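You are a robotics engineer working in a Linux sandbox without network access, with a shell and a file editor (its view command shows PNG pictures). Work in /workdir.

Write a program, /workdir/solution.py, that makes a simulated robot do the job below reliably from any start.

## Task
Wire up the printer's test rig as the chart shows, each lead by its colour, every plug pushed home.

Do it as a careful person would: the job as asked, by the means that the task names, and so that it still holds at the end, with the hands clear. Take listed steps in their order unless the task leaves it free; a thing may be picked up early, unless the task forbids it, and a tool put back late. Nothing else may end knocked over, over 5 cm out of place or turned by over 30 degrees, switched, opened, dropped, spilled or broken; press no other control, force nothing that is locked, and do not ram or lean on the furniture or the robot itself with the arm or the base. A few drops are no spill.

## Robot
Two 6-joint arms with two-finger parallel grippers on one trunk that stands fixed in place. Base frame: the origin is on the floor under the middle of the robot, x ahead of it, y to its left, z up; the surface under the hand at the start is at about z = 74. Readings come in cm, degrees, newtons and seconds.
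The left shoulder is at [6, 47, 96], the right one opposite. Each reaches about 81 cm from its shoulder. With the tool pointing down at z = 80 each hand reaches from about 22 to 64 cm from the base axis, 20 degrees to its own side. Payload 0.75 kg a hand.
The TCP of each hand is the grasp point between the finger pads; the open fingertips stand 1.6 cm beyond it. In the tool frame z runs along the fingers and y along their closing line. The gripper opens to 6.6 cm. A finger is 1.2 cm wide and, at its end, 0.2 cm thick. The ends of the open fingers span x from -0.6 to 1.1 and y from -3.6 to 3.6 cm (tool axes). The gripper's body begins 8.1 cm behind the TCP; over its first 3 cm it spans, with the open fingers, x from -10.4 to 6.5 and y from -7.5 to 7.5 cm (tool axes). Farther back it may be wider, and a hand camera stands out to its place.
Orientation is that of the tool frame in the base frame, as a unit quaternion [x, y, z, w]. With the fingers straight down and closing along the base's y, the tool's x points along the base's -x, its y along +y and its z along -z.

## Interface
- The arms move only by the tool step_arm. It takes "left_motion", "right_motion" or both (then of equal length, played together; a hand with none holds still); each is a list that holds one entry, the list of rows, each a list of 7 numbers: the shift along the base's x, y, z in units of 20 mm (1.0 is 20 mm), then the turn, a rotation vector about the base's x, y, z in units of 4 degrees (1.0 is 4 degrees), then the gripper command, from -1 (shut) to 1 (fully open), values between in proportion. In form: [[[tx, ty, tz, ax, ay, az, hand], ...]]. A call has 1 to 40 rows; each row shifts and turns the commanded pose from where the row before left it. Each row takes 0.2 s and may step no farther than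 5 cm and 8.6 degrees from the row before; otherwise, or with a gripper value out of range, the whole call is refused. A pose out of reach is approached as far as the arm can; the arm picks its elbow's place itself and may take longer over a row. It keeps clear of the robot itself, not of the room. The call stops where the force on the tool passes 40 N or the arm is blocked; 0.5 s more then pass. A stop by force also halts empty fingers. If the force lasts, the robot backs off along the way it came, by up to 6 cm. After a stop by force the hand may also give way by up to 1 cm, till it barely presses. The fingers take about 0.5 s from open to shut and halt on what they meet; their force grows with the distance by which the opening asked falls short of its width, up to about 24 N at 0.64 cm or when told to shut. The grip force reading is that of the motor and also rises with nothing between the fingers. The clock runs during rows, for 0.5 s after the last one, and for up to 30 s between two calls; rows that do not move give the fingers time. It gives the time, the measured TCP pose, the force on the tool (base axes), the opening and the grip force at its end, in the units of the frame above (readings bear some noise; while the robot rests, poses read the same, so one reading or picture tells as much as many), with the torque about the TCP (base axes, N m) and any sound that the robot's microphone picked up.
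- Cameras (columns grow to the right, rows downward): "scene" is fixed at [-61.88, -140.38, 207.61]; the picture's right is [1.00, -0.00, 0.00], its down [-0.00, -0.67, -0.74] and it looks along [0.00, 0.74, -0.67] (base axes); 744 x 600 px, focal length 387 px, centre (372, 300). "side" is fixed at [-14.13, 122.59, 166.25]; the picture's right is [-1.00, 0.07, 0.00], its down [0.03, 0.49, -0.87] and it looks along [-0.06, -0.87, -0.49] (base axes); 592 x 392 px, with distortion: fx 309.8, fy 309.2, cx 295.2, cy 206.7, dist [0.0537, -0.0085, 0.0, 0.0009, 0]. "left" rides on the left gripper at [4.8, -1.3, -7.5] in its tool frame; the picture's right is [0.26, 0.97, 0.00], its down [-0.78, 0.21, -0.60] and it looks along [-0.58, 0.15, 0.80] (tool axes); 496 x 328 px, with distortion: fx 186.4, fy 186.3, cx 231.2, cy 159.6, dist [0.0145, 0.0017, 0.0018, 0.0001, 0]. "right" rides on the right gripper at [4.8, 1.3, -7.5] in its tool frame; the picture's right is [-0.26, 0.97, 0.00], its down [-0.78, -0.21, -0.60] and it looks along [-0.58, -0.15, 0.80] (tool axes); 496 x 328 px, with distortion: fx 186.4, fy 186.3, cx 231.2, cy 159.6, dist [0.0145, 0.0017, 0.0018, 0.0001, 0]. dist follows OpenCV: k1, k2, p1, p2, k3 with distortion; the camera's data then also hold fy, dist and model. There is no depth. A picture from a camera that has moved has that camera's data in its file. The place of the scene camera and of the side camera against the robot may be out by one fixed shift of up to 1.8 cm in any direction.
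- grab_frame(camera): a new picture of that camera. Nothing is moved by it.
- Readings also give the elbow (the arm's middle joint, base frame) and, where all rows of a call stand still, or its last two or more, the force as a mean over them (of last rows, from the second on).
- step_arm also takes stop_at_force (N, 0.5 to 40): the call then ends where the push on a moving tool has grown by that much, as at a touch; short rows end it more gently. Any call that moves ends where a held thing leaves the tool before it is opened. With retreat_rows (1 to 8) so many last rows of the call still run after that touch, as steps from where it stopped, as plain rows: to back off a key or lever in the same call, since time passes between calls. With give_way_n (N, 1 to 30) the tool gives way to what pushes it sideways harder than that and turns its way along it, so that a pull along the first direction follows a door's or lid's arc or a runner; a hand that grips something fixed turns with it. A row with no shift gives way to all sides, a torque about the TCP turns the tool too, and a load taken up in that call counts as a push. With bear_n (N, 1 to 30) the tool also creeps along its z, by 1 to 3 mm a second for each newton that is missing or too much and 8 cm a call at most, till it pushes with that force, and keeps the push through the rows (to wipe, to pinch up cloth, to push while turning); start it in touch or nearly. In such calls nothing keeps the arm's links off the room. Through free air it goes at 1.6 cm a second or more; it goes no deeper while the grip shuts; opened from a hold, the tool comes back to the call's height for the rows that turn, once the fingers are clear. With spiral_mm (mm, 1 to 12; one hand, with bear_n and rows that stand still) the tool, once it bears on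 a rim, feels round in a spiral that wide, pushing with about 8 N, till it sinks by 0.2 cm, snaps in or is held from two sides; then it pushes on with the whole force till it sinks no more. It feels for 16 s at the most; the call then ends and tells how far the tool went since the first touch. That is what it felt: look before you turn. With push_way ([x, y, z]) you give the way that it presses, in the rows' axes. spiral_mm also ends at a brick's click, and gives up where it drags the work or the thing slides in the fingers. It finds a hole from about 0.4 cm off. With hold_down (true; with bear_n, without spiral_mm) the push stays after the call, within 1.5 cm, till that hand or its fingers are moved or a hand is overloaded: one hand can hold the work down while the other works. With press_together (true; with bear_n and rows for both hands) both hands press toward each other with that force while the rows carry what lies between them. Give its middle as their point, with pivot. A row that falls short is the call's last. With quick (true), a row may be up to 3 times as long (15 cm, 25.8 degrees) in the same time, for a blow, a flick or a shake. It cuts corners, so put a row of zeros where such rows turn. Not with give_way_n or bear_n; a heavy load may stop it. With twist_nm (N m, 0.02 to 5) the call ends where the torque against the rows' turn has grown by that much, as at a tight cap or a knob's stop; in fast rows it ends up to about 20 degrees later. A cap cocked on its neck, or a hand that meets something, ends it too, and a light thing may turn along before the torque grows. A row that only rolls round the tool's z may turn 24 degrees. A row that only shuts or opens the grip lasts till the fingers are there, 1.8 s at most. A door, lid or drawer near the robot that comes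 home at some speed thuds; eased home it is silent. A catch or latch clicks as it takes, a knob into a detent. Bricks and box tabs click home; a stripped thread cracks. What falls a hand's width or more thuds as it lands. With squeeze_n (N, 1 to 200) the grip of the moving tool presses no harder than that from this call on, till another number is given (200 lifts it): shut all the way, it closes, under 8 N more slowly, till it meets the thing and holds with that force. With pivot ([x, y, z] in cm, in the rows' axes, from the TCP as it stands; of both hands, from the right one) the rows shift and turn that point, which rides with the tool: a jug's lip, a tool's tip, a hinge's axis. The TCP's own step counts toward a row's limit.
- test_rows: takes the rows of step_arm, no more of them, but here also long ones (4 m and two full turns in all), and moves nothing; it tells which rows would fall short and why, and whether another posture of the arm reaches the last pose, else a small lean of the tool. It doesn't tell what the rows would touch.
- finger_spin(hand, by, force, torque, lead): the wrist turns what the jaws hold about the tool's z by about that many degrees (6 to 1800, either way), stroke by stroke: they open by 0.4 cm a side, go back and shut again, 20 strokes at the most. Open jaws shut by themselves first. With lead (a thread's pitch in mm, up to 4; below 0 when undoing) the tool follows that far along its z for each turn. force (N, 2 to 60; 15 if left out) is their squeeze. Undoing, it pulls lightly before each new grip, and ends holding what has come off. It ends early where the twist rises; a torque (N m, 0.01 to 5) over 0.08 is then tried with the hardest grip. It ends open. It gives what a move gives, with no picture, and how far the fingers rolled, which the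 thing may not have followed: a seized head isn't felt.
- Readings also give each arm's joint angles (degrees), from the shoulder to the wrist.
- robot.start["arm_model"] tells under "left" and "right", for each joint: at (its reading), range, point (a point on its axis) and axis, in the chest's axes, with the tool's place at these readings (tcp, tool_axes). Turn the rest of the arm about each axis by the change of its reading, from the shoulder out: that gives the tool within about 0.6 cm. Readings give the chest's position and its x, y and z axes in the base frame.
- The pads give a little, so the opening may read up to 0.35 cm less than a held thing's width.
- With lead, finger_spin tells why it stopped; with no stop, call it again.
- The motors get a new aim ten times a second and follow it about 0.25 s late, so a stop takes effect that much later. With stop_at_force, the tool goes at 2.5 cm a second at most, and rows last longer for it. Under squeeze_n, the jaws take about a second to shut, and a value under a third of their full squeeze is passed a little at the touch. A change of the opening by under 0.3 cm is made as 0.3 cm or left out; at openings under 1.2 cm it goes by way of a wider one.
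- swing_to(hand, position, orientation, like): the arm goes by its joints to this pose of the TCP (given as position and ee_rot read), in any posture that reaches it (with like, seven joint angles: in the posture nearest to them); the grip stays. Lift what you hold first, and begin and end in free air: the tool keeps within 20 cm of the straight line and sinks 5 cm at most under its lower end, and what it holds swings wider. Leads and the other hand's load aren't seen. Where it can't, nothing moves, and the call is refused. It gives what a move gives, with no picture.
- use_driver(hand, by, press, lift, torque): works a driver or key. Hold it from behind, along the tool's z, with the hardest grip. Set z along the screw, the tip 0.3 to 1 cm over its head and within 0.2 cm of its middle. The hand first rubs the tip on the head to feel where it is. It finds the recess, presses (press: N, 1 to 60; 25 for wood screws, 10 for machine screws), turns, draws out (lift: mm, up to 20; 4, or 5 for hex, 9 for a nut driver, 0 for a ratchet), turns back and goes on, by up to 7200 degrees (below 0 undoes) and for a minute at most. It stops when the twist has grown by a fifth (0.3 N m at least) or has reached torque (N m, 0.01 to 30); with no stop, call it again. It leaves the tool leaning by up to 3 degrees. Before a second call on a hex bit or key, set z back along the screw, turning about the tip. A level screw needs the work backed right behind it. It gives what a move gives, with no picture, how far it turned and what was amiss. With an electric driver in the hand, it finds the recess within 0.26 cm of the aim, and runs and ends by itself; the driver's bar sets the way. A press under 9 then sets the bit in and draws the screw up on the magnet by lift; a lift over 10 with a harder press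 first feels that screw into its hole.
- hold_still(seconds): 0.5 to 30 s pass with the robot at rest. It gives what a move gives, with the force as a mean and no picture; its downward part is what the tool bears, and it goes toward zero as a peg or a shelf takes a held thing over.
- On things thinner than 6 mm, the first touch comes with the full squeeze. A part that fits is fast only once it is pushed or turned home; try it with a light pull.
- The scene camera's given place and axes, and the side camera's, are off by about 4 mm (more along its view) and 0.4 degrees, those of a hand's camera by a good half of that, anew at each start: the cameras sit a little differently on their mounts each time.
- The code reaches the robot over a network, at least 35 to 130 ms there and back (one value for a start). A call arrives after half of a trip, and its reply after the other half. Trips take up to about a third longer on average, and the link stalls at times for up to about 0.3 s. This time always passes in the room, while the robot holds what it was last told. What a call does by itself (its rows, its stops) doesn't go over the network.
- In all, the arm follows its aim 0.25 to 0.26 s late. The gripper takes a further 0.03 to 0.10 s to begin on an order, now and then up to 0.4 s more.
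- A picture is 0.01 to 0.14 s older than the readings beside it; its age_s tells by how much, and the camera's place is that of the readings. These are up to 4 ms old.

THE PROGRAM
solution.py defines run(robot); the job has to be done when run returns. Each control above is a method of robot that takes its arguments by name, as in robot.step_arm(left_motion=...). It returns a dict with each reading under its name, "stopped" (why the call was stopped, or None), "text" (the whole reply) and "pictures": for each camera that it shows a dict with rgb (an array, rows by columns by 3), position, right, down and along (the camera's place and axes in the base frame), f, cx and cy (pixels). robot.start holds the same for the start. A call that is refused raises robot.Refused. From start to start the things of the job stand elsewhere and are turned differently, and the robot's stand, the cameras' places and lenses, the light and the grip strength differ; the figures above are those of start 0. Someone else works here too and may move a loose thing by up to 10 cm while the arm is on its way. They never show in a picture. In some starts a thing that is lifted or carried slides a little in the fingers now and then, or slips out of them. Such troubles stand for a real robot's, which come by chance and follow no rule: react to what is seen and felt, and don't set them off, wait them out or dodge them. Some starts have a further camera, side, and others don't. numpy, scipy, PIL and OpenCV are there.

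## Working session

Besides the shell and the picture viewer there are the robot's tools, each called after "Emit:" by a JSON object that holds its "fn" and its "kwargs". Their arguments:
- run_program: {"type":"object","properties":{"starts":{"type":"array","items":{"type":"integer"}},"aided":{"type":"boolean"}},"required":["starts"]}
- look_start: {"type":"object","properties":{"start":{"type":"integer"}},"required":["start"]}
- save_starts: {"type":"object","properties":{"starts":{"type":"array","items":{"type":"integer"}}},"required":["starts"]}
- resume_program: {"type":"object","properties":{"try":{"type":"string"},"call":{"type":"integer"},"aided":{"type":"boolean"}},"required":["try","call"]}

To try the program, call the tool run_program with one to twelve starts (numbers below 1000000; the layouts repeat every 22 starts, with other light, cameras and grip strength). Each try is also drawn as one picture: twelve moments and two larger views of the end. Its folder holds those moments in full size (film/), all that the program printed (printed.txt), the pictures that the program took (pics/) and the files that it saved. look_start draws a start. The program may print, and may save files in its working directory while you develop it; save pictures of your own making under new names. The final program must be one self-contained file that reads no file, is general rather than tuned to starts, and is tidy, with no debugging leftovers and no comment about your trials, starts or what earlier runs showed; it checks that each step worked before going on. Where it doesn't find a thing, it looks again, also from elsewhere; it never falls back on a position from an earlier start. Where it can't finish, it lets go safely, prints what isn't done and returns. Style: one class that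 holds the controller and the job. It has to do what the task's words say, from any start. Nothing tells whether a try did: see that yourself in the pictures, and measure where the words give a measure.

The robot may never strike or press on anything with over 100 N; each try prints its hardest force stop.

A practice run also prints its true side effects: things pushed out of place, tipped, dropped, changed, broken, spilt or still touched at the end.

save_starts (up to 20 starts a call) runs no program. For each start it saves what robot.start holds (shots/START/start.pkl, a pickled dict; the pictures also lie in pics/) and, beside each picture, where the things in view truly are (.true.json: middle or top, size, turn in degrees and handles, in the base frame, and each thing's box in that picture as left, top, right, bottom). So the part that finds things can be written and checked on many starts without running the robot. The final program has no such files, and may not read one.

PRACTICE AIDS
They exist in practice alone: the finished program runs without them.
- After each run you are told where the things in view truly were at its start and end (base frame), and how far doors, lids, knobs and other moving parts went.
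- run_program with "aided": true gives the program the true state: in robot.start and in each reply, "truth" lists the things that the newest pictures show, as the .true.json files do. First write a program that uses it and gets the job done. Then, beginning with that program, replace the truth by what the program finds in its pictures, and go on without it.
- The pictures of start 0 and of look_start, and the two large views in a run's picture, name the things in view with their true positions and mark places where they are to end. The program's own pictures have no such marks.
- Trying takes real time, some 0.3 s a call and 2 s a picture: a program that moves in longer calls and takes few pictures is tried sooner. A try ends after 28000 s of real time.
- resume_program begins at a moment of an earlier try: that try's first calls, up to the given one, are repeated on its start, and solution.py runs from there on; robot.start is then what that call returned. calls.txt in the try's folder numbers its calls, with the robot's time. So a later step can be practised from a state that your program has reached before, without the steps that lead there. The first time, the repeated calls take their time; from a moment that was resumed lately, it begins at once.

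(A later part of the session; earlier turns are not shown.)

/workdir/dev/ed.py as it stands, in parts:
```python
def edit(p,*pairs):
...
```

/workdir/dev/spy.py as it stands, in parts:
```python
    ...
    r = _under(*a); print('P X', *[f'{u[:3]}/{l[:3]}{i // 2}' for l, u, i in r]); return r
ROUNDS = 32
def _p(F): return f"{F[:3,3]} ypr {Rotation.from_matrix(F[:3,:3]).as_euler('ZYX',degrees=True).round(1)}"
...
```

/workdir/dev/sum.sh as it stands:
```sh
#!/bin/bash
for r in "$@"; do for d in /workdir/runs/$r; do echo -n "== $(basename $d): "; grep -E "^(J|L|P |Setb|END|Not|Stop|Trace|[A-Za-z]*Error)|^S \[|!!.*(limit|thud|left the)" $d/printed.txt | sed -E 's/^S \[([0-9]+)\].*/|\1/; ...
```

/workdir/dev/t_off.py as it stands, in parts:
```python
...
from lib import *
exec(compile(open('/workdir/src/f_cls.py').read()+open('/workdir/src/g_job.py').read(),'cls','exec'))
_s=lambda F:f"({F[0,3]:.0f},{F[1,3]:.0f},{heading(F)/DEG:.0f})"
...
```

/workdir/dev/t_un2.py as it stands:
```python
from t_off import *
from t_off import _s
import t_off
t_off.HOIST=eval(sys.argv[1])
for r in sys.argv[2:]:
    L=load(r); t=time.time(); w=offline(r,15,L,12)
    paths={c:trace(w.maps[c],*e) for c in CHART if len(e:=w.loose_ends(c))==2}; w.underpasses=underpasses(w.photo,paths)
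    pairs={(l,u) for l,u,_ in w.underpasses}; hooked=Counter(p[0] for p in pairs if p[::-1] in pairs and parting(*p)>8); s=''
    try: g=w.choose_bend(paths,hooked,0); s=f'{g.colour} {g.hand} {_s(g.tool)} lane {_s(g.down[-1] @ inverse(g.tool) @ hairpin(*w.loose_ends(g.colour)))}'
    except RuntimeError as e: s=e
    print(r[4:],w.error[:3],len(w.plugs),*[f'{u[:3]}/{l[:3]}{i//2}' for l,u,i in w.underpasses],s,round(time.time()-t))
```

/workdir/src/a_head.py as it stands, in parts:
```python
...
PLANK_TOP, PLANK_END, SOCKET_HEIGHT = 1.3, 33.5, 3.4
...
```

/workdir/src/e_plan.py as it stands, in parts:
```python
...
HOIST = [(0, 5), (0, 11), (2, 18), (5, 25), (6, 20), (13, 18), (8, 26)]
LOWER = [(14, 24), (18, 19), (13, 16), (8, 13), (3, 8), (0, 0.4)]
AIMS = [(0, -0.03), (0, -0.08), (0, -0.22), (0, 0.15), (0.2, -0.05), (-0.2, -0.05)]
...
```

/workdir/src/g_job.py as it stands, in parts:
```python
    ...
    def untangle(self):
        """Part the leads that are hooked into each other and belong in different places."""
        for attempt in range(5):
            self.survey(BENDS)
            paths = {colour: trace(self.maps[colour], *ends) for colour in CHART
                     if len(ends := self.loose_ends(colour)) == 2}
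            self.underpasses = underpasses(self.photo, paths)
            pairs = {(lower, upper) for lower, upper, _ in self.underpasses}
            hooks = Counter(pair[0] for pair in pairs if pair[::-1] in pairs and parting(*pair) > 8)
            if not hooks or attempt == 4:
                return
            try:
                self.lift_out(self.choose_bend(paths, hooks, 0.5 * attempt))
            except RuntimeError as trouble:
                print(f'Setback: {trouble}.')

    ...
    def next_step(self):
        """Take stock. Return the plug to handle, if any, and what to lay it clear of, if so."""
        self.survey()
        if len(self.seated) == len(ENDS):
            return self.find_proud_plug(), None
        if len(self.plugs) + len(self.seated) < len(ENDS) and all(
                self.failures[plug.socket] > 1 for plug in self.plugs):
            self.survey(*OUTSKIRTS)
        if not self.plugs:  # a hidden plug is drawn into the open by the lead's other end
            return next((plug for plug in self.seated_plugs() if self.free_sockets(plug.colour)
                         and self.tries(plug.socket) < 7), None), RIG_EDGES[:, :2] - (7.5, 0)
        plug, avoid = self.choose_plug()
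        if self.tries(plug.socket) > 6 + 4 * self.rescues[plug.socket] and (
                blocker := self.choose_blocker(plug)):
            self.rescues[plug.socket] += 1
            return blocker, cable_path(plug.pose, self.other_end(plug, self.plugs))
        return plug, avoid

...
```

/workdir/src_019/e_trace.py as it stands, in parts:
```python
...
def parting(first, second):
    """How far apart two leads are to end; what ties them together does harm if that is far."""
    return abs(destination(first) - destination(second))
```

View /workdir/v/a.png

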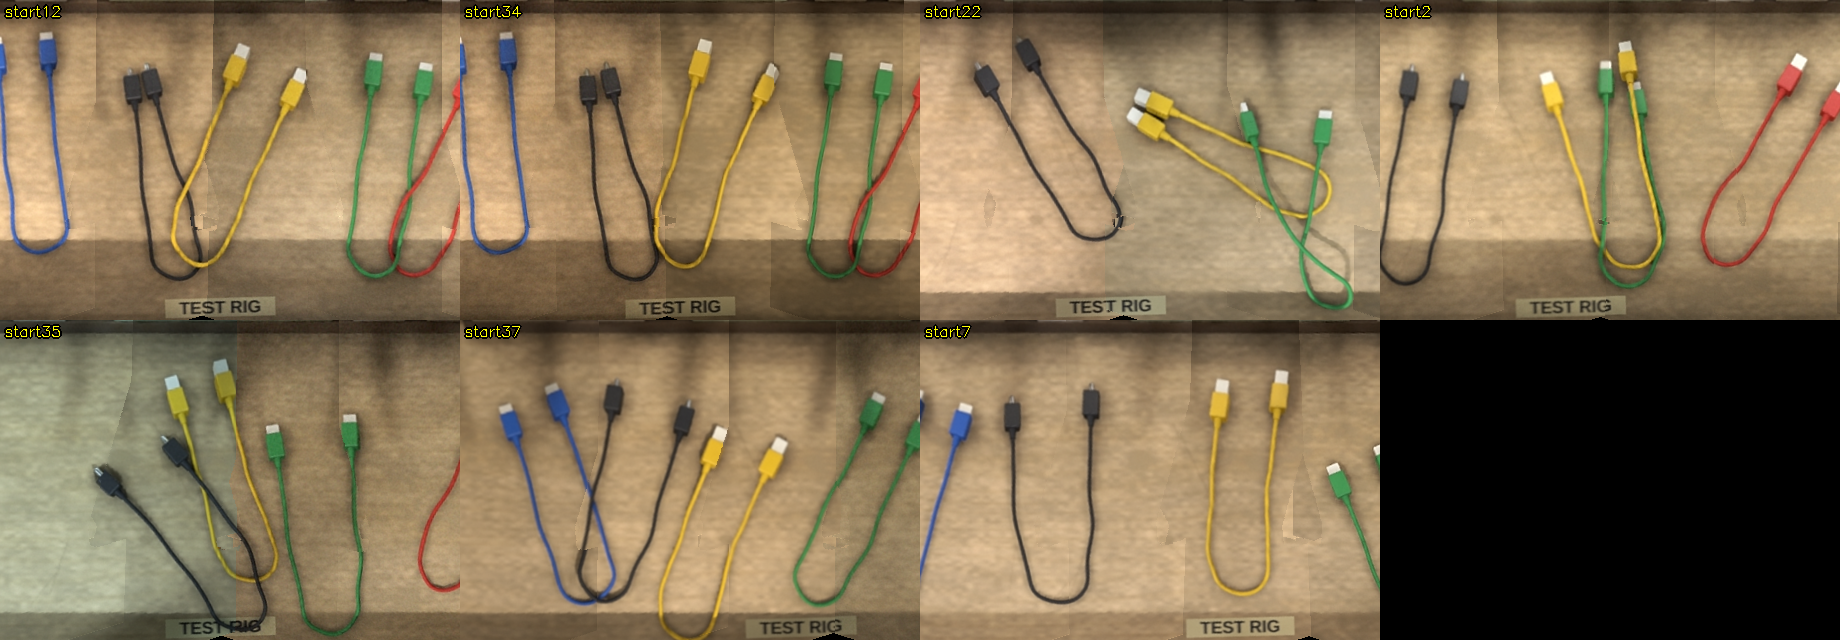

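```bash
cd /workdir/dev; python3 - <<'E'
from ed import edit
edit('src/g_job.py',
(("            pairs = {(lower, upper) for","            if not hooks or"),"""            pairs = Counter((lower, upper) for lower, upper, _ in self.underpasses)
            hooks = Counter(pair[0] for pair in pairs if pair[::-1] in pairs
                            and parting(*pair) * (pairs[pair] + pairs[pair[::-1]]) > 30)
"""),
("RIG_EDGES[:, :2] - (7.5, 0)","APPROACH"))
edit('src/e_plan.py',("LOWER = [(14, 24),","LOWER = [(10, 26), (14, 23),"),
("AIMS =","APPROACH = np.linspace((-7.5, -PLANK_END), (-7.5, PLANK_END), 60)  # the strip before the sockets\nAIMS ="))
E
sed -i 's/^ROUNDS = 32/ROUNDS = 42/' spy.py; (python3 t_un2.py HOIST 019_start12 019_start0 019_start13 > /tmp/a & python3 t_un2.py HOIST 019_start15 019_start7 > /tmp/b; wait; cat /tmp/a /tmp/b) 2>&1 | cut -c1-200; ./mk.sh e9; cp -r ../src ../src_024
```

```text
start12 [1.76 3.36 0.06] 10 red/gre30 gre/red19 bla/yel7 yel/bla12 yel/bla31 yel/bla34 yellow right (-23,7,-156) lane (-7,-8,-25) 7
start0 [-3.13 -2.2  -0.01] 10 yel/gre9 gre/yel15 gre/yel28 gre/yel34 green right (-27,-2,-159) lane (-8,-13,27) 4
start13 [-3.25 -1.91  0.03] 10 yel/gre27 yel/gre32 bla/gre16 gre/bla27 green right (-28,0,113) lane (-10,-11,-1) 4
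start15 [-3.34 -6.94 -0.08] 10 bla/yel18 yel/bla29 black left (-28,16,-127) lane (-7,16,-8) 4
start7 [ -3.12 -11.54   0.03] 10 bla/yel16 yel/bla30 black left (-22,1,110) lane (-8,18,0) 4
```

Emit:
{"fn": "run_program", "kwargs": {"starts": [66,79,81,78,51,46,58,45,48,53,54,55]}}

```text
start 66: the program ran to its end; ended at 792 s after 598 calls; force stops 0; side effects: none; picture: runs/024_start66/film.png
truly, at the start (base frame, cm): black lead middle [37.4, 6.6, 74.3]; black plug middle [46.2, 14.7, 74.6], turned -59.0 degrees; black plug middle [48.7, 10.4, 74.6], turned -59.0 degrees; blue lead middle [38.7, 31.0, 74.3]; blue plug middle [49.7, 35.7, 74.6], turned -79.0 degrees; blue plug middle [50.6, 30.8, 74.6], turned -79.0 degrees; green lead middle [31.6, -5.3, 74.4]; green plug middle [42.9, -8.9, 74.6], turned -121.0 degrees; green plug middle [40.3, -13.4, 74.6], turned -121.0 degrees; red lead middle [36.8, -30.5, 74.3]; red plug middle [48.1, -26.2, 74.6], turned -81.0 degrees; red plug middle [48.8, -31.1, 74.6], turned -81.0 degrees; yellow lead middle [34.6, -7.1, 74.4]; yellow plug middle [43.2, 1.2, 74.6], turned -60.0 degrees; yellow plug middle [46.0, -3.0, 74.6], turned -58.0 degrees; thumb nut middle [41.5, 47.0, 74.5], turned -90.0 degrees
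truly, at the end (base frame, cm): black lead middle [41.7, 20.2, 75.8]; black plug middle [52.3, 30.0, 77.4], turned -89.0 degrees; black plug middle [52.3, 10.5, 77.4], turned -90.0 degrees; blue lead middle [41.0, 13.6, 75.8]; blue plug middle [52.2, 20.0, 77.4], turned -91.0 degrees; blue plug middle [52.2, 7.2, 77.4], turned -90.0 degrees; green lead middle [41.2, -7.1, 75.7]; green plug middle [52.3, 0.3, 77.4], turned -90.0 degrees; green plug middle [52.3, -14.0, 77.4], turned -90.0 degrees; red lead middle [41.6, -12.3, 75.7]; red plug middle [52.5, -3.1, 77.4], turned -90.0 degrees; red plug middle [52.5, -21.0, 77.4], turned -90.0 degrees; yellow lead middle [42.0, -17.2, 75.9]; yellow plug middle [52.5, -6.5, 77.4], turned -90.0 degrees; yellow plug middle [52.5, -28.0, 77.4], turned -90.0 degrees; star nut middle [45.5, -46.5, 74.6], turned -70.0 degrees

start 79: the program ran to its end; ended at 873 s after 632 calls; force stops 0; side effects: none; picture: runs/024_start79/film.png
truly, at the start (base frame, cm): black lead middle [27.1, 7.8, 74.4]; black plug middle [38.0, 13.4, 74.6], turned -74.0 degrees; black plug middle [38.7, 8.3, 74.6], turned -72.0 degrees; blue lead middle [36.5, 32.6, 74.3]; blue plug middle [48.4, 33.1, 74.6], turned -100.0 degrees; blue plug middle [47.6, 28.1, 74.6], turned -100.0 degrees; green lead middle [32.3, 0.0, 74.5]; green plug middle [43.2, -5.3, 74.6], turned -129.0 degrees; green plug middle [39.8, -9.1, 74.6], turned -126.0 degrees; red lead middle [34.7, -22.6, 74.3]; red plug middle [46.5, -25.0, 74.6], turned -114.0 degrees; red plug middle [44.5, -29.6, 74.6], turned -114.0 degrees; yellow lead middle [35.9, 0.2, 74.4]; yellow plug middle [46.2, 6.4, 74.6], turned -72.0 degrees; yellow plug middle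 [47.9, 1.8, 74.6], turned -70.0 degrees; thumb nut middle [41.5, 47.0, 74.5], turned -90.0 degrees
truly, at the end (base frame, cm): black lead middle [41.8, 19.5, 75.9]; black plug middle [52.3, 30.0, 77.4], turned -89.0 degrees; black plug middle [52.3, 10.5, 77.4], turned -90.0 degrees; blue lead middle [41.8, 16.2, 75.6]; blue plug middle [52.3, 20.0, 77.4], turned -90.0 degrees; blue plug middle [52.3, 7.1, 77.4], turned -90.0 degrees; green lead middle [41.2, -7.0, 75.7]; red lead middle [41.5, -12.0, 75.8]; red plug middle [52.5, -21.0, 77.4], turned -90.0 degrees; yellow lead middle [42.0, -17.3, 75.9]; yellow plug middle [52.4, -6.5, 77.4], turned -90.0 degrees; yellow plug middle [52.5, -28.0, 77.4], turned -90.0 degrees; thumb nut middle [41.5, 47.0, 74.5], turned -90.0 degrees; star nut middle [45.5, -46.5, 74.6], turned -70.0 degrees; carriage wheel middle [33.0, 50.0, 74.5], turned -90.0 degrees; thumb nut middle [40.0, 53.0, 74.5], turned -90.0 degrees

start 81: the program ran to its end; ended at 778 s after 579 calls; force stops 0; side effects: none; picture: runs/024_start81/film.png
truly, at the start (base frame, cm): black lead middle [32.6, 22.3, 74.4]; black plug middle [43.9, 26.2, 74.6], turned -81.0 degrees; black plug middle [44.5, 21.2, 74.6], turned -84.0 degrees; blue lead middle [34.1, 29.5, 74.3]; blue plug middle [44.0, 36.1, 74.6], turned -68.0 degrees; blue plug middle [45.8, 31.4, 74.6], turned -68.0 degrees; green lead middle [33.3, 2.5, 74.3]; green plug middle [44.9, -0.3, 74.6], turned -116.0 degrees; green plug middle [42.7, -4.8, 74.6], turned -116.0 degrees; red lead middle [38.1, -11.8, 74.3]; red plug middle [50.1, -12.5, 74.6], turned -105.0 degrees; red plug middle [48.8, -17.3, 74.6], turned -105.0 degrees; yellow lead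 middle [31.6, 16.5, 74.4]; yellow plug middle [44.0, 13.3, 74.6], turned -111.0 degrees; yellow plug middle [40.3, 9.4, 74.6], turned -110.0 degrees; thumb nut middle [41.5, 52.0, 74.5], turned -90.0 degrees
truly, at the end (base frame, cm): black lead middle [41.7, 25.3, 75.8]; black plug middle [52.3, 35.0, 77.4], turned -90.0 degrees; black plug middle [52.3, 15.5, 77.4], turned -90.0 degrees; blue lead middle [41.0, 18.6, 75.8]; blue plug middle [52.3, 25.0, 77.4], turned -90.0 degrees; blue plug middle [52.3, 12.1, 77.4], turned -90.0 degrees; green lead middle [41.2, -1.8, 75.7]; green plug middle [52.3, 5.3, 77.4], turned -90.0 degrees; green plug middle [52.3, -9.0, 77.4], turned -90.0 degrees; red lead middle [41.5, -7.1, 75.8]; red plug middle [52.4, 1.9, 77.4], turned -90.0 degrees; red plug middle [52.4, -16.0, 77.4], turned -90.0 degrees; yellow lead middle [42.0, -12.2, 75.9]; yellow plug middle [52.4, -1.5, 77.4], turned -90.0 degrees; yellow plug middle [52.5, -23.0, 77.4], turned -90.0 degrees; star nut middle [45.5, -41.5, 74.6], turned -70.0 degrees

start 78: the program ran to its end; ended at 825 s after 622 calls; force stops 0; side effects: none; picture: runs/024_start78/film.png
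truly, at the start (base frame, cm): black lead middle [34.0, -4.0, 74.3]; black plug middle [40.9, 6.0, 74.6], turned -45.0 degrees; black plug middle [44.0, 2.0, 74.6], turned -49.0 degrees; blue lead middle [32.0, 15.7, 74.3]; blue plug middle [43.3, 19.3, 74.6], turned -84.0 degrees; blue plug middle [43.8, 14.3, 74.6], turned -84.0 degrees; green lead middle [29.8, -19.1, 74.3]; green plug middle [41.8, -18.4, 74.6], turned -98.0 degrees; green plug middle [40.8, -23.2, 74.6], turned -99.0 degrees; red lead middle [29.1, -24.8, 74.4]; red plug middle [40.5, -27.8, 74.6], turned -117.0 degrees; red plug middle [38.8, -32.3, 74.6], turned -117.0 degrees; yellow lead middle [30.5, -0.4, 74.4]; yellow plug middle [41.9, -3.5, 74.6], turned -114.0 degrees; yellow plug middle [40.5, -7.2, 74.6], turned -116.0 degrees; wiring chart middle [70.5, -8.0, 87.3], turned -83.0 degrees
truly, at the end (base frame, cm): black lead middle [36.9, 13.9, 76.1]; black plug middle [47.3, 25.0, 77.4], turned -89.0 degrees; black plug middle [47.3, 5.5, 77.4], turned -90.0 degrees; blue lead middle [36.2, 9.6, 75.8]; blue plug middle [47.3, 15.0, 77.4], turned -90.0 degrees; blue plug middle [47.3, 2.1, 77.4], turned -90.0 degrees; green lead middle [36.1, -12.0, 75.7]; green plug middle [47.3, -4.7, 77.4], turned -90.0 degrees; green plug middle [47.3, -19.0, 77.4], turned -90.0 degrees; red lead middle [36.5, -17.0, 75.7]; red plug middle [47.5, -8.1, 77.4], turned -90.0 degrees; red plug middle [47.5, -26.0, 77.4], turned -90.0 degrees; yellow lead middle [37.1, -22.5, 75.9]; yellow plug middle [47.5, -11.5, 77.4], turned -90.0 degrees; yellow plug middle [47.4, -33.0, 77.4], turned -90.0 degrees; thumb nut middle [36.5, 42.0, 74.5], turned -90.0 degrees

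start 51: the program ran to its end; ended at 812 s after 581 calls; force stops 0; side effects: none; picture: runs/024_start51/film.png
truly, at the start (base frame, cm): black lead middle [38.1, 16.3, 74.4]; black plug middle [48.0, 22.8, 74.6], turned -68.0 degrees; black plug middle [50.0, 18.2, 74.6], turned -68.0 degrees; blue lead middle [33.5, 45.6, 74.3]; blue plug middle [45.3, 44.5, 74.6], turned -107.0 degrees; blue plug middle [43.8, 39.8, 74.6], turned -107.0 degrees; green lead middle [28.2, -4.6, 74.3]; green plug middle [37.9, 2.2, 74.6], turned -67.0 degrees; green plug middle [39.9, -2.4, 74.6], turned -67.0 degrees; red lead middle [37.9, -17.6, 74.3]; red plug middle [49.0, -13.0, 74.6], turned -79.0 degrees; red plug middle [50.0, -17.9, 74.6], turned -79.0 degrees; yellow lead middle [35.3, 11.9, 74.3]; yellow plug middle [47.3, 13.1, 74.6], turned -96.0 degrees; yellow plug middle [46.7, 8.1, 74.6], turned -97.0 degrees; thumb nut middle [41.5, 57.0, 74.5], turned -90.0 degrees
truly, at the end (base frame, cm): black lead middle [41.7, 30.3, 75.8]; black plug middle [52.3, 40.0, 77.4], turned -90.0 degrees; black plug middle [52.3, 20.5, 77.4], turned -90.0 degrees; blue lead middle [41.0, 23.6, 75.8]; blue plug middle [52.3, 30.0, 77.4], turned -90.0 degrees; blue plug middle [52.3, 17.1, 77.4], turned -90.0 degrees; green lead middle [42.8, -0.8, 75.9]; green plug middle [52.3, 10.3, 77.4], turned -90.0 degrees; green plug middle [52.2, -4.0, 77.4], turned -89.0 degrees; red lead middle [41.7, -2.8, 75.7]; red plug middle [52.4, 6.9, 77.4], turned -90.0 degrees; red plug middle [52.5, -11.0, 77.4], turned -90.0 degrees; yellow lead middle [42.5, -5.5, 76.0]; yellow plug middle [52.5, 3.5, 77.4], turned -90.0 degrees; yellow plug middle [52.5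, -18.0, 77.4], turned -90.0 degrees; star nut middle [45.5, -36.5, 74.6], turned -70.0 degrees

start 46: the program ran to its end; ended at 619 s after 489 calls; force stops 0; side effects: none; picture: runs/024_start46/film.png
truly, at the start (base frame, cm): black lead middle [28.9, 22.6, 74.3]; black plug middle [40.8, 23.0, 74.6], turned -100.0 degrees; black plug middle [39.9, 18.1, 74.6], turned -100.0 degrees; blue lead middle [29.9, 32.5, 74.3]; blue plug middle [40.4, 38.0, 74.6], turned -75.0 degrees; blue plug middle [41.8, 33.2, 74.6], turned -75.0 degrees; green lead middle [27.2, -1.8, 74.3]; green plug middle [38.9, -2.3, 74.6], turned -104.0 degrees; green plug middle [37.8, -7.4, 74.6], turned -107.0 degrees; red lead middle [29.9, -11.4, 74.3]; red plug middle [41.4, -15.2, 74.6], turned -120.0 degrees; red plug middle [38.9, -19.5, 74.6], turned -120.0 degrees; yellow lead middle [29.3, 2.3, 74.4]; yellow plug middle [39.5, 8.6, 74.6], turned -71.0 degrees; yellow plug middle [41.3, 4.0, 74.6], turned -70.0 degrees; thumb nut middle [36.5, 52.0, 74.5], turned -90.0 degrees
truly, at the end (base frame, cm): black lead middle [36.7, 25.2, 75.7]; black plug middle [47.2, 35.0, 77.4], turned -90.0 degrees; black plug middle [47.3, 15.5, 77.4], turned -90.0 degrees; blue lead middle [36.0, 18.7, 75.8]; blue plug middle [47.2, 25.0, 77.4], turned -90.0 degrees; blue plug middle [47.3, 12.2, 77.4], turned -90.0 degrees; green lead middle [36.2, -2.3, 75.7]; green plug middle [47.2, 5.3, 77.4], turned -90.0 degrees; green plug middle [47.3, -9.0, 77.4], turned -90.0 degrees; red lead middle [36.5, -6.9, 75.8]; red plug middle [47.4, 1.9, 77.4], turned -90.0 degrees; red plug middle [47.5, -16.0, 77.4], turned -90.0 degrees; yellow lead middle [37.1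, -12.1, 75.8]; yellow plug middle [47.5, -1.5, 77.4], turned -90.0 degrees; yellow plug middle [47.5, -23.0, 77.4], turned -90.0 degrees; star nut middle [40.5, -41.5, 74.6], turned -70.0 degrees

start 58: the program ran to its end; ended at 731 s after 547 calls; force stops 1, the hardest at 40 N; side effects: none; picture: runs/024_start58/film.png
truly, at the start (base frame, cm): black lead middle [29.0, 12.5, 74.3]; black plug middle [39.7, 17.7, 74.6], turned -76.0 degrees; black plug middle [41.0, 12.9, 74.6], turned -76.0 degrees; blue lead middle [34.5, 27.5, 74.3]; blue plug middle [43.5, 35.3, 74.6], turned -61.0 degrees; blue plug middle [45.9, 30.9, 74.6], turned -61.0 degrees; green lead middle [31.4, 2.2, 74.3]; green plug middle [43.2, 3.3, 74.6], turned -96.0 degrees; green plug middle [42.7, -1.6, 74.6], turned -97.0 degrees; red lead middle [37.9, -14.8, 74.3]; red plug middle [49.9, -13.5, 74.6], turned -96.0 degrees; red plug middle [49.4, -18.4, 74.6], turned -96.0 degrees; yellow lead middle [36.2, 16.5, 74.7]; yellow plug middle [48.0, 17.2, 74.6], turned -98.0 degrees; yellow plug middle [47.3, 12.3, 74.6], turned -98.0 degrees; thumb nut middle [41.5, 57.0, 74.5], turned -90.0 degrees
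truly, at the end (base frame, cm): black lead middle [41.7, 30.3, 75.9]; black plug middle [52.3, 40.0, 77.4], turned -89.0 degrees; black plug middle [52.3, 20.5, 77.4], turned -90.0 degrees; blue lead middle [41.0, 23.7, 75.7]; blue plug middle [52.2, 30.0, 77.4], turned -90.0 degrees; blue plug middle [52.2, 17.1, 77.4], turned -90.0 degrees; green lead middle [41.2, 3.2, 75.6]; green plug middle [52.2, 10.3, 77.4], turned -90.0 degrees; green plug middle [52.3, -4.0, 77.4], turned -90.0 degrees; red lead middle [41.8, -3.0, 75.8]; red plug middle [52.4, 6.9, 77.4], turned -90.0 degrees; red plug middle [52.4, -11.0, 77.4], turned -90.0 degrees; yellow lead middle [42.1, -6.6, 76.3]; yellow plug middle [52.4, 3.5, 77.4], turned -90.0 degrees; yellow plug middle [52.5, -18.0, 77.4], turned -90.0 degrees; star nut middle [45.5, -36.5, 74.6], turned -70.0 degrees

start 45: the program ran to its end; ended at 632 s after 488 calls; force stops 0; side effects: none; picture: runs/024_start45/film.png
truly, at the start (base frame, cm): black lead middle [31.2, 3.1, 74.3]; black plug middle [41.3, 9.4, 74.6], turned -70.0 degrees; black plug middle [43.0, 4.7, 74.6], turned -73.0 degrees; blue lead middle [26.2, 13.3, 74.3]; blue plug middle [35.0, 21.4, 74.6], turned -60.0 degrees; blue plug middle [37.5, 17.0, 74.6], turned -60.0 degrees; green lead middle [28.8, -12.7, 74.3]; green plug middle [39.8, -17.1, 74.6], turned -123.0 degrees; green plug middle [37.1, -21.2, 74.6], turned -123.0 degrees; red lead middle [30.3, -38.2, 74.3]; red plug middle [41.4, -33.4, 74.6], turned -79.0 degrees; red plug middle [42.3, -38.4, 74.6], turned -79.0 degrees; yellow lead middle [30.1, -4.5, 74.4]; yellow plug middle [42.3, -3.2, 74.6], turned -95.0 degrees; yellow plug middle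 [41.5, -8.1, 74.6], turned -95.0 degrees; star nut middle [40.5, -56.5, 74.6], turned -70.0 degrees
truly, at the end (base frame, cm): black lead middle [36.7, 10.3, 75.8]; black plug middle [47.3, 20.0, 77.4], turned -89.0 degrees; black plug middle [47.3, 0.5, 77.4], turned -90.0 degrees; blue lead middle [36.0, 3.7, 75.8]; blue plug middle [47.3, 10.0, 77.4], turned -90.0 degrees; blue plug middle [47.3, -2.9, 77.4], turned -90.0 degrees; green lead middle [36.2, -16.9, 75.6]; green plug middle [47.3, -9.7, 77.4], turned -90.0 degrees; green plug middle [47.2, -24.0, 77.4], turned -90.0 degrees; red lead middle [36.8, -23.4, 75.7]; red plug middle [47.5, -13.1, 77.4], turned -90.0 degrees; red plug middle [47.5, -31.0, 77.4], turned -90.0 degrees; yellow lead middle [37.2, -26.3, 75.9]; yellow plug middle [47.5, -16.5, 77.4], turned -90.0 degrees; yellow plug middle [47.4, -38.0, 77.4], turned -90.0 degrees; thumb nut middle [36.5, 37.0, 74.5], turned -90.0 degrees

start 48: the program ran to its end; ended at 734 s after 555 calls; force stops 0; side effects: none; picture: runs/024_start48/film.png
truly, at the start (base frame, cm): black lead middle [36.4, 20.9, 74.4]; black plug middle [48.4, 20.7, 74.6], turned -101.0 degrees; black plug middle [47.0, 15.9, 74.6], turned -101.0 degrees; blue lead middle [37.9, 25.2, 74.4]; blue plug middle [46.6, 33.4, 74.6], turned -60.0 degrees; blue plug middle [49.2, 29.0, 74.6], turned -58.0 degrees; green lead middle [38.2, -9.1, 74.3]; green plug middle [48.6, -7.4, 74.6], turned -73.0 degrees; green plug middle [50.1, -12.2, 74.6], turned -73.0 degrees; red lead middle [27.1, -12.0, 74.3]; red plug middle [39.1, -12.1, 74.6], turned -102.0 degrees; red plug middle [38.1, -17.0, 74.6], turned -103.0 degrees; yellow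 lead middle [38.8, 4.6, 74.3]; yellow plug middle [50.5, 7.6, 74.6], turned -87.0 degrees; yellow plug middle [50.7, 2.6, 74.6], turned -88.0 degrees; thumb nut middle [41.5, 52.0, 74.5], turned -90.0 degrees
truly, at the end (base frame, cm): black lead middle [41.7, 25.3, 75.7]; black plug middle [52.3, 35.0, 77.4], turned -90.0 degrees; black plug middle [52.3, 15.5, 77.4], turned -90.0 degrees; blue lead middle [41.0, 18.5, 75.8]; blue plug middle [52.3, 25.0, 77.4], turned -90.0 degrees; blue plug middle [52.3, 12.1, 77.4], turned -90.0 degrees; green lead middle [42.0, -1.7, 75.6]; green plug middle [52.2, 5.3, 77.4], turned -89.0 degrees; green plug middle [52.3, -9.0, 77.4], turned -90.0 degrees; red lead middle [41.5, -7.0, 75.8]; red plug middle [52.4, 1.9, 77.4], turned -90.0 degrees; red plug middle [52.4, -16.0, 77.4], turned -90.0 degrees; yellow lead middle [43.5, -9.3, 76.0]; yellow plug middle [52.4, -1.5, 77.4], turned -90.0 degrees; yellow plug middle [52.4, -23.0, 77.4], turned -90.0 degrees; star nut middle [45.5, -41.5, 74.6], turned -70.0 degrees

start 53: the program ran to its end; ended at 716 s after 529 calls; force stops 0; side effects: none; picture: runs/024_start53/film.png
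truly, at the start (base frame, cm): black lead middle [32.5, 24.4, 74.3]; black plug middle [44.2, 25.7, 74.6], turned -95.0 degrees; black plug middle [44.0, 21.5, 74.6], turned -93.0 degrees; blue lead middle [35.2, 28.0, 74.4]; blue plug middle [43.8, 35.4, 74.6], turned -67.0 degrees; blue plug middle [47.1, 31.3, 74.6], turned -64.0 degrees; green lead middle [26.3, 0.0, 74.3]; green plug middle [38.2, 1.3, 74.6], turned -96.0 degrees; green plug middle [37.7, -3.7, 74.6], turned -96.0 degrees; red lead middle [36.0, -18.3, 74.3]; red plug middle [46.6, -12.6, 74.6], turned -74.0 degrees; red plug middle [48.0, -17.4, 74.6], turned -74.0 degrees; yellow lead middle [33.8, 7.3, 74.3]; yellow plug middle [45.7, 9.4, 74.6], turned -92.0 degrees; yellow plug middle [45.5, 4.4, 74.6], turned -92.0 degrees; star nut middle [45.5, -41.5, 74.6], turned -70.0 degrees
truly, at the end (base frame, cm): black lead middle [41.7, 25.3, 75.8]; black plug middle [52.3, 35.0, 77.4], turned -90.0 degrees; black plug middle [52.3, 15.5, 77.4], turned -90.0 degrees; blue lead middle [41.0, 18.5, 75.8]; blue plug middle [52.2, 25.1, 77.4], turned -90.0 degrees; blue plug middle [52.3, 12.1, 77.4], turned -90.0 degrees; green lead middle [41.1, -2.2, 75.6]; green plug middle [52.2, 5.2, 77.4], turned -87.0 degrees; green plug middle [52.3, -9.0, 77.4], turned -90.0 degrees; red lead middle [41.9, -8.1, 75.9]; red plug middle [52.5, 1.9, 77.4], turned -90.0 degrees; red plug middle [52.5, -16.0, 77.4], turned -90.0 degrees; yellow lead middle [42.1, -11.5, 75.9]; yellow plug middle [52.5, -1.5, 77.4], turned -90.0 degrees; yellow plug middle [52.5, -23.0, 77.4], turned -90.0 degrees; star nut middle [45.5, -41.5, 74.6], turned -70.0 degrees

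start 54: the program ran to its end; ended at 866 s after 663 calls; force stops 2, the hardest at 40 N; side effects: none; picture: runs/024_start54/film.png
truly, at the start (base frame, cm): black lead middle [34.7, 15.4, 74.3]; black plug middle [45.8, 11.7, 74.6], turned -124.0 degrees; black plug middle [43.6, 7.2, 74.6], turned -121.0 degrees; blue lead middle [26.7, 25.4, 74.3]; blue plug middle [38.1, 21.4, 74.6], turned -121.0 degrees; blue plug middle [34.8, 16.7, 74.6], turned -125.0 degrees; green lead middle [34.4, -21.9, 74.4]; green plug middle [43.6, -14.4, 74.6], turned -59.0 degrees; green plug middle [44.7, -16.8, 74.6], turned -53.0 degrees; red lead middle [38.6, -25.0, 74.4]; red plug middle [50.7, -23.1, 74.6], turned -90.0 degrees; red plug middle [50.1, -28.3, 74.6], turned -94.0 degrees; yellow lead middle [35.1, -0.2, 74.3]; yellow plug middle [47.2, -1.0, 74.6], turned -106.0 degrees; yellow plug middle [45.8, -5.8, 74.6], turned -106.0 degrees
truly, at the end (base frame, cm): black lead middle [41.7, 15.2, 75.8]; black plug middle [52.3, 25.0, 77.4], turned -89.0 degrees; black plug middle [52.3, 5.5, 77.4], turned -90.0 degrees; blue lead middle [41.0, 8.5, 75.7]; blue plug middle [52.3, 15.0, 77.4], turned -90.0 degrees; blue plug middle [52.2, 2.1, 77.4], turned -90.0 degrees; green lead middle [41.1, -11.8, 75.8]; green plug middle [52.3, -4.7, 77.4], turned -90.0 degrees; green plug middle [52.2, -19.0, 77.4], turned -90.0 degrees; red lead middle [41.6, -16.4, 76.2]; red plug middle [52.5, -8.1, 77.4], turned -90.0 degrees; red plug middle [52.4, -26.0, 77.4], turned -90.0 degrees; yellow lead middle [42.1, -22.3, 75.7]; yellow plug middle [52.5, -11.5, 77.4], turned -90.0 degrees; yellow plug middle [52.4, -33.0, 77.4], turned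 -90.0 degrees; thumb nut middle [41.5, 42.0, 74.5], turned -90.0 degrees

start 55: the program ran to its end; ended at 687 s after 515 calls; force stops 0; side effects: none; picture: runs/024_start55/film.png
truly, at the start (base frame, cm): black lead middle [33.3, 16.7, 74.3]; black plug middle [41.5, 25.4, 74.6], turned -55.0 degrees; black plug middle [44.3, 21.3, 74.6], turned -56.0 degrees; blue lead middle [39.5, 27.7, 74.2]; blue plug middle [48.8, 27.2, 74.6], turned -73.0 degrees; blue plug middle [50.3, 22.4, 74.6], turned -73.0 degrees; green lead middle [38.6, -4.2, 74.4]; green plug middle [50.5, -5.2, 74.6], turned -106.0 degrees; green plug middle [49.0, -10.0, 74.6], turned -107.0 degrees; red lead middle [32.3, -19.2, 74.3]; red plug middle [42.8, -13.4, 74.6], turned -73.0 degrees; red plug middle [44.3, -18.2, 74.6], turned -73.0 degrees; yellow lead middle [32.4, 1.8, 74.4]; yellow plug middle [43.3, 7.1, 74.6], turned -72.0 degrees; yellow plug middle [43.3, 5.2, 74.6], turned -60.0 degrees
truly, at the end (base frame, cm): black lead middle [41.7, 25.4, 76.0]; black plug middle [52.2, 35.0, 77.4], turned -90.0 degrees; black plug middle [52.3, 15.5, 77.4], turned -90.0 degrees; blue lead middle [42.0, 21.3, 75.8]; blue plug middle [52.2, 25.0, 77.4], turned -90.0 degrees; blue plug middle [52.2, 12.1, 77.4], turned -90.0 degrees; green lead middle [43.1, -3.9, 76.1]; green plug middle [52.3, 5.3, 77.4], turned 90.0 degrees; green plug middle [52.3, -9.0, 77.4], turned 90.0 degrees; red lead middle [42.3, -6.3, 75.9]; red plug middle [52.4, 1.9, 77.4], turned -90.0 degrees; red plug middle [52.5, -16.0, 77.4], turned -90.0 degrees; yellow lead middle [42.8, -10.0, 76.1]; yellow plug middle [52.5, -1.5, 77.4], turned -90.0 degrees; yellow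 plug middle [52.5, -23.0, 77.4], turned -90.0 degrees; star nut middle [45.5, -41.5, 74.6], turned -70.0 degrees
```

```bash
cd /workdir/dev; ./sum.sh '024*'
```

```text
== 024_start45: |15 X yel/bla23 yel/bla23 |21 gre(-11,-13,-34)>EMOTOR r25 IN13 |31 yel(-7,-0,-5)>FAN aside r15 lay(-10,-21,-43) |39 gre(-5,-8,18)>E r20 IN13 |51 red(-7,-26,11)>HEAT r15 IN13 |61 red(-6,-28,-53)>HEATER r20 IN17 |71 yel(-6,4,32)>FANPORT r25 IN13 |83 yel(-10,-18,-42)>FAN r15 IN17 |93 bla(-5,13,17)>POWER l25 IN13 |103 blu(-11,25,30)>X aside l35 lay(-11,4,-30) |111 bla(-7,17,21)>24VSUPPLY l25 IN13 |121 blu(-13,29,45)>XMOTOR l40 IN13 |131 blu(-11,5,-49)>X r15 IN13 |141 END seated 10 failures {} t 631.8 
== 024_start46: |15 X yel/gre8 gre/yel17 |21 gre(-11,-14,-17)>EMOTOR r25 IN13 |31 yel(-7,-3,29)>FAN aside r25 lay(-6,-12,-1) |39 gre(-8,-5,31)>E l25 IN13 |49 red(-7,-22,-29)>HEAT r25 IN13 |59 red(-9,-26,-53)>HEATER r25 IN17 |69 yel(-7,-12,-1)>FAN r25 IN17 |79 yel(-8,-6,51)>FANPORT r20 len5 h0.74 w0.24 drag(-6,-9,30) |87 yel(-7,-9,34)>FANPORT r25 IN13 |97 bla(-9,11,-10)>POWER l25 IN13 |107 blu(-7,26,15)>X aside l25 lay(-6,5,-34) |115 bla(-6,17,22)>24VSUPPLY l20 IN13 |125 blu(-8,31,42)>XMOTOR l15 IN13 |135 blu(-7,6,-33)>X l20 IN13 |145 END seated 10 failures {} t 618.7 
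== 024_start48: |15 X red/gre16 red/gre20 red/gre27 blu/bla8 bla/blu16 |21 yel(-3,-4,3)>FAN r30 skew0.3 IN17 |31 yel(-6,-6,55)>FANPORT r30 IN13 |41 gre(-5,-15,16)>E r25 lay(-16,-1,46) |49 gre(-2,-19,21)>EMOTOR r25 IN13 |59 gre(-6,-8,31)>E r25 len5 h0.70 w0.18 drag(-11,12,46) ✗ a lead is caught. |67 gre(-6,-5,43)>E r40 len2 w0.11 drag(-6,-0,36) |75 lost 1 blu(-4,22,32)>X l25 IN13 |85 blu(-7,26,34)>XMOTOR l25 IN13 |95 gre(-7,-3,59)>E r35 len2 w0.14 drag(-10,2,46) |103 gre(-9,-1,80)>E l30 IN13 |115 bla(-5,14,-1)>24VSUPPLY l25 IN17 |125 bla(-6,9,-39)>POWER l20 IN13 |135 red(-15,-20,-13)>HEAT r25 len2 h0.30 w0.11 drag(-17,-17,-3) |143 red(-17,-17,-4)>HEAT l30 skew-0.3 IN17 |153 red(-14,-22,-66)>HEATER r25 IN17 |165 END seated 10 failures {'E': 1} t 733.7 
== 024_start51: |15 X bla/yel16 yel/bla30 HOIST black l (-23,1,102) lane (-7,18,0) |28 X |34 gre(-14,-15,23)>EMOTOR r25 IN13 |44 yel(-7,-4,-7)>FAN aside l25 lay(-16,-19,-46) |52 gre(-14,-6,62)>E l25 IN13 |62 red(-5,-25,10)>HEAT r25 lay(-17,-4,46) |70 red(-5,-29,-28)>HEATER r25 IN17 |80 red(-18,-4,75)>HEAT l25 IN13 |90 yel(-8,2,6)>FANPORT l25 IN13 |100 yel(-14,-13,-51)>FAN l20 len5 h0.51 w0.2 drag(-11,-12,-31) |108 yel(-10,-15,-50)>FAN l25 len5 h1.09 w0.29 drag(-6,-13,-25) |116 yel(-6,-14,-26)>FAN l25 len2 h0.12 w0.16 drag(-8,-19,-32) |124 yel(-8,-19,-41)>FAN r15 IN13 |134 blu(-10,28,-17)>X l15 IN17 |144 blu(-8,31,57)>XMOTOR l25 IN13 |154 bla(-8,23,1)>24VSUPPLY l15 IN13 |164 bla(-7,15,-27)>POWER l20 IN17 |174 END seated 10 failures {} t 811.5 
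== 024_start53: |15 X blu/bla14 bla/blu31 |21 gre(-16,-11,-6)>EMOTOR r25 IN13 |31 yel(-8,-3,-2)>FAN aside r30 skew0.3 lay(-17,-18,-46) |39 gre(-8,-5,48)>E l25 skew-0.3 IN13 |49 red(-7,-20,16)>HEAT r25 lay(-16,-2,46) |57 red(-6,-24,-16)>HEATER r25 IN17 |67 red(-16,-2,67)>HEAT l25 IN13 |77 bla(-9,14,-2)>POWER l25 IN13 |87 blu(-10,28,36)>XMOTOR aside l25 lay(-11,31,35) |95 bla(-7,20,18)>24VSUPPLY l20 IN17 |105 blu(-6,24,39)>X l15 IN13 |115 blu(-11,30,57)>XMOTOR l25 IN13 |125 yel(-15,-11,-51)>FAN r25 len7 h1.43 w0.23 drag(-11,-11,-32) |133 yel(-11,-11,-28)>FAN r25 IN13 |143 yel(-9,-1,62)>FANPORT r30 IN17 |155 END seated 10 failures {} t 715.6 
== 024_start54: |15 X red/gre25 gre/red11 blu/bla18 |21 red(-3,-20,-0)>HEAT r25 IN13 |31 gre(-6,-6,9)>EMOTOR aside r25 len2 h0.54 w0.24 drag(-6,-10,13) |39 gre(-6,-7,16)>EMOTOR aside r15 len8 h1.44 w0.33 drag(-6,-13,-1) UNSEATED {'HEAT'} |47 yel(-8,-3,-14)>FAN aside r20 len2 h0.29 w0.15 drag(-11,-1,-10) |55 gre(-7,-9,33)>EMOTOR r15 len8 h0.44 w0.29 drag(-6,-16,4) STOP40 |63 gre(-8,-12,31)>EMOTOR r15 len7 h0.44 w0.31 drag(-11,-9,34) |71 gre(-11,-10,32)>EMOTOR r15 len5 h0.46 w0.31 drag(-11,-16,7) |79 gre(-12,-14,32)>EMOTOR r15 len5 h0.38 w0.31 drag(-12,-20,9) |87 gre(-12,-7,27)>E r25 IN13 |97 yel(-11,-2,-15)>FAN aside r20 len2 h0.23 w0.18 drag(-14,-0,-10) |105 gre(-10,-19,-25)>EMOTOR r25 h0.37 STOP40 w1.69 drag(-12,-13,-4) |113 gre(-10,-15,-27)>EMOTOR r25 IN13 |123 red(-3,-12,29)>HEAT r25 skew-0.3 IN13 |133 red(-13,-26,-72)>HEATER r25 IN17 |143 yel(-13,-1,-24)>FAN r20 IN17 |153 yel(-11,-9,59)>FANPORT r25 IN13 |163 bla(-10,10,-31)>POWER l25 IN13 |173 bla(-6,17,-26)>24VSUPPLY l25 IN13 |183 blu(-16,19,-29)>X l30 h0.08 IN17 |193 blu(-13,25,47)>XMOTOR l25 IN13 |203 END seated 10 failures {} t 866.1 
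== 024_start55: |15 X yel/gre20 gre/yel30 bla/blu21 |21 red(-11,-21,17)>HEAT r25 lay(-17,0,46) |29 red(-9,-25,-27)>HEATER r25 IN13 |39 red(-17,-0,78)>HEAT l25 IN13 |49 bla(-9,14,34)>POWER l25 IN13 |59 bla(-12,18,34)>24VSUPPLY l20 len2 h0.21 w0.17 drag(-12,15,16) |67 bla(-12,17,50)>24VSUPPLY l20 h0.09 IN17 |77 blu(-3,15,15)>X l25 IN13 |87 blu(-3,20,52)>XMOTOR l30 IN13 |97 yel(-10,-2,30)>FAN r25 len2 h0.30 w0.2 drag(-12,-5,18) |105 yel(-12,-5,22)>FAN r25 IN17 |115 yel(-10,-1,63)>FANPORT r30 IN13 |125 gre(-2,-14,-9)>EMOTOR r25 IN13 |135 gre(-7,-5,65)>E r25 len2 h0.43 w0.25 drag(-10,-4,46) |143 gre(-9,-4,67)>E l20 skew-0.3 IN13 |153 END seated 10 failures {} t 686.8 
== 024_start58: |15 X yel/bla10 |21 gre(-11,-14,-7)>EMOTOR r25 IN13 |31 yel(-6,0,-7)>FAN aside l25 lay(-17,-18,-46) |39 gre(-8,-6,33)>E l25 IN13 |49 red(-4,-25,-7)>HEAT r25 lay(-17,-4,46) |57 red(-5,-30,-25)>HEATER r25 IN13 |67 red(-17,-4,74)>HEAT l25 IN13 |77 yel(-16,-12,-51)>FAN l20 len7 h1.16 w0.14 drag(-12,-10,-31) |85 yel(-13,-11,-43)>FAN r20 skew0.3 miss25 STOP40 IN25 |97 yel(-12,1,87)>FANPORT l25 IN13 |107 blu(-8,19,29)>X l25 IN13 |117 blu(-10,23,49)>XMOTOR l25 IN13 |127 bla(-11,-3,-11)>24VSUPPLY l20 len3 h0.74 w0.25 drag(-11,0,-1) |135 bla(-11,0,-2)>24VSUPPLY l20 IN17 |145 bla(-12,-1,-62)>POWER l20 IN13 |155 END seated 10 failures {} t 730.7 
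== 024_start66: |15 X yel/gre9 gre/yel15 gre/yel28 gre/yel34 HOIST green r (-27,-2,-154) lane (-8,-13,26) |28 X |34 gre(-6,-17,23)>EMOTOR r25 IN13 |44 yel(-9,-3,12)>FANPORT aside r25 h0.15 lay(-10,2,19) |52 gre(-7,-8,28)>E r40 IN13 |62 red(-6,-28,7)>HEAT r25 IN13 |72 yel(-10,-7,4)>FAN aside r25 len3 h0.57 w0.24 drag(-8,-12,-10) |80 red(-1,-32,-53)>HEATER r30 len2 w0.19 drag(-6,-32,-46) |88 red(-7,-32,-60)>HEATER r25 IN13 |98 yel(-8,-13,-15)>FAN r25 IN17 |108 yel(-7,-7,49)>FANPORT r20 len5 h0.52 w0.24 drag(-6,-10,28) |116 yel(-7,-10,40)>FANPORT r25 IN13 |126 bla(-5,8,31)>POWER l25 IN13 |136 blu(-3,29,13)>X aside l25 lay(-6,21,-14) |144 bla(-5,14,17)>24VSUPPLY l25 IN13 |154 blu(-6,21,-14)>X l20 IN17 |164 blu(-4,30,55)>XMOTOR l25 len10 w0.24 drag(-6,24,33) |172 blu(-7,25,39)>XMOTOR l25 IN13 |182 END seated 10 failures {} t 792.4 
== 024_start78: |15 X red/gre30 gre/red19 bla/yel7 yel/bla12 yel/bla31 yel/bla34 HOIST yellow r (-24,7,-149) lane (-7,-5,-25) |28 X red/gre30 gre/red19 bla/yel11 yel/bla28 yel/bla31 ✗ hooked leads cannot be got at. |40 X red/gre30 gre/red19 bla/yel11 bla/yel25 yel/bla28 yel/bla31 ✗ hooked leads cannot be got at. |52 X red/gre30 gre/red19 bla/yel11 bla/yel25 yel/bla28 yel/bla31 ✗ hooked leads cannot be got at. |64 X red/gre30 gre/red19 bla/yel11 bla/yel25 yel/bla28 yel/bla31 |70 gre(-7,-15,-8)>E r25 IN13 |80 gre(-6,-21,-27)>EMOTOR r25 IN13 |90 red(-5,-24,-55)>HEAT r25 IN13 |100 red(-10,-28,-62)>HEATER r25 IN13 |110 bla(-8,9,5)>24VSUPPLY l25 IN13 |120 bla(-6,7,-45)>POWER l25 IN13 |130 blu(-5,17,6)>X l25 IN13 |140 blu(-5,22,18)>XMOTOR l25 IN13 |150 yel(-16,-4,-69)>FAN r20 len2 h0.32 w0.12 drag(-14,-3,-46) |158 yel(-14,-3,-57)>FAN r20 len2 h0.31 ✗ fingers missed the yellow plug. |166 yel(-14,-3,-60)>FAN l25 len2 h0.54 w1.08 drag(-17,-4,-46) |174 yel(-18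,-3,-68)>FAN r20 w1.08 ROLL |182 yel(-18,-6,-56)>FAN r20 h0.20 IN17 |192 yel(-14,-4,74)>FANPORT r20 h0.17 drag(-12,-1,46) |200 yel(-13,-2,81)>FANPORT r25 IN13 |210 END seated 10 failures {'FAN': 1} t 824.8 
== 024_start79: |15 X yel/gre27 yel/gre32 bla/gre16 gre/yel12 gre/yel31 gre/bla27 HOIST green r (-28,0,115) lane (-10,-11,-1) |28 X bla/yel10 bla/yel18 |34 gre(-10,-14,-2)>EMOTOR r25 IN13 |44 gre(-10,-4,41)>E r40 skew-0.3 IN13 |54 red(-7,-27,-24)>HEAT r25 miss9 miss9 IN17 |70 red(-9,-28,-59)>HEATER r25 IN17 |80 blu(-6,26,-10)>X l20 IN13 |90 blu(-6,29,52)>XMOTOR l25 IN13 |100 bla(-15,11,40)>24VSUPPLY l25 IN13 |110 bla(-12,4,7)>POWER l25 h0.09 ✗ black plug does not sit right in the fingers. lay(-12,7,13) |119 lost 1 bla(-7,3,-34)>POWER l25 len3 h0.29 w0.29 drag(-10,5,-26) |127 bla(-8,3,-34)>POWER l25 len2 h0.20 w0.13 drag(-12,3,-34) |135 lost 1 bla(-12,3,-41)>POWER l25 h0.09 IN13 |147 lost 1 yel(-7,1,6)>FANPORT r25 len3 h0.70 w0.29 drag(-10,1,5) |155 yel(-7,-1,16)>FAN r25 len8 h0.57 w0.25 drag(-10,-2,9) |163 yel(-9,-3,8)>FAN r25 len7 h1.38 w0.23 drag(-14,-1,12) |171 yel(-14,-1,14)>FAN r25 IN13 |181 yel(-14,-1,58)>FANPORT r25 IN13 |191 END seated 10 failures {'POWER': 1} t 873.0 
== 024_start81: |15 X bla/yel18 yel/bla28 HOIST black l (-28,16,-124) lane (-7,16,-8) |28 X bla/blu20 bla/blu30 |34 gre(-9,-7,-26)>E l25 IN13 |44 red(-3,-19,-14)>HEAT aside r25 lay(-17,0,46) |52 gre(-10,-12,-37)>EMOTOR r25 IN13 |62 red(-5,-24,-12)>HEATER r25 IN13 |72 red(-14,-6,64)>HEAT r25 len2 h0.17 w0.12 drag(-11,-8,38) |80 red(-11,-7,43)>HEAT l25 skew-0.3 IN17 |90 yel(-13,3,-23)>FAN l25 lay(-11,-17,-42) |98 yel(-11,8,40)>FANPORT r40 len3 w0.22 drag(-10,5,22) |106 yel(-9,5,25)>FANPORT r40 skew0.3 IN13 |116 yel(-10,-18,-38)>FAN r25 IN13 |126 blu(-8,24,21)>X l25 IN13 |136 bla(-8,18,10)>24VSUPPLY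 aside l25 lay(-8,22,18) |144 blu(-9,29,57)>XMOTOR l25 IN17 |154 bla(-8,22,19)>24VSUPPLY l25 IN13 |164 bla(-7,11,-40)>POWER l20 IN13 |174 END seated 10 failures {} t 777.5 
```

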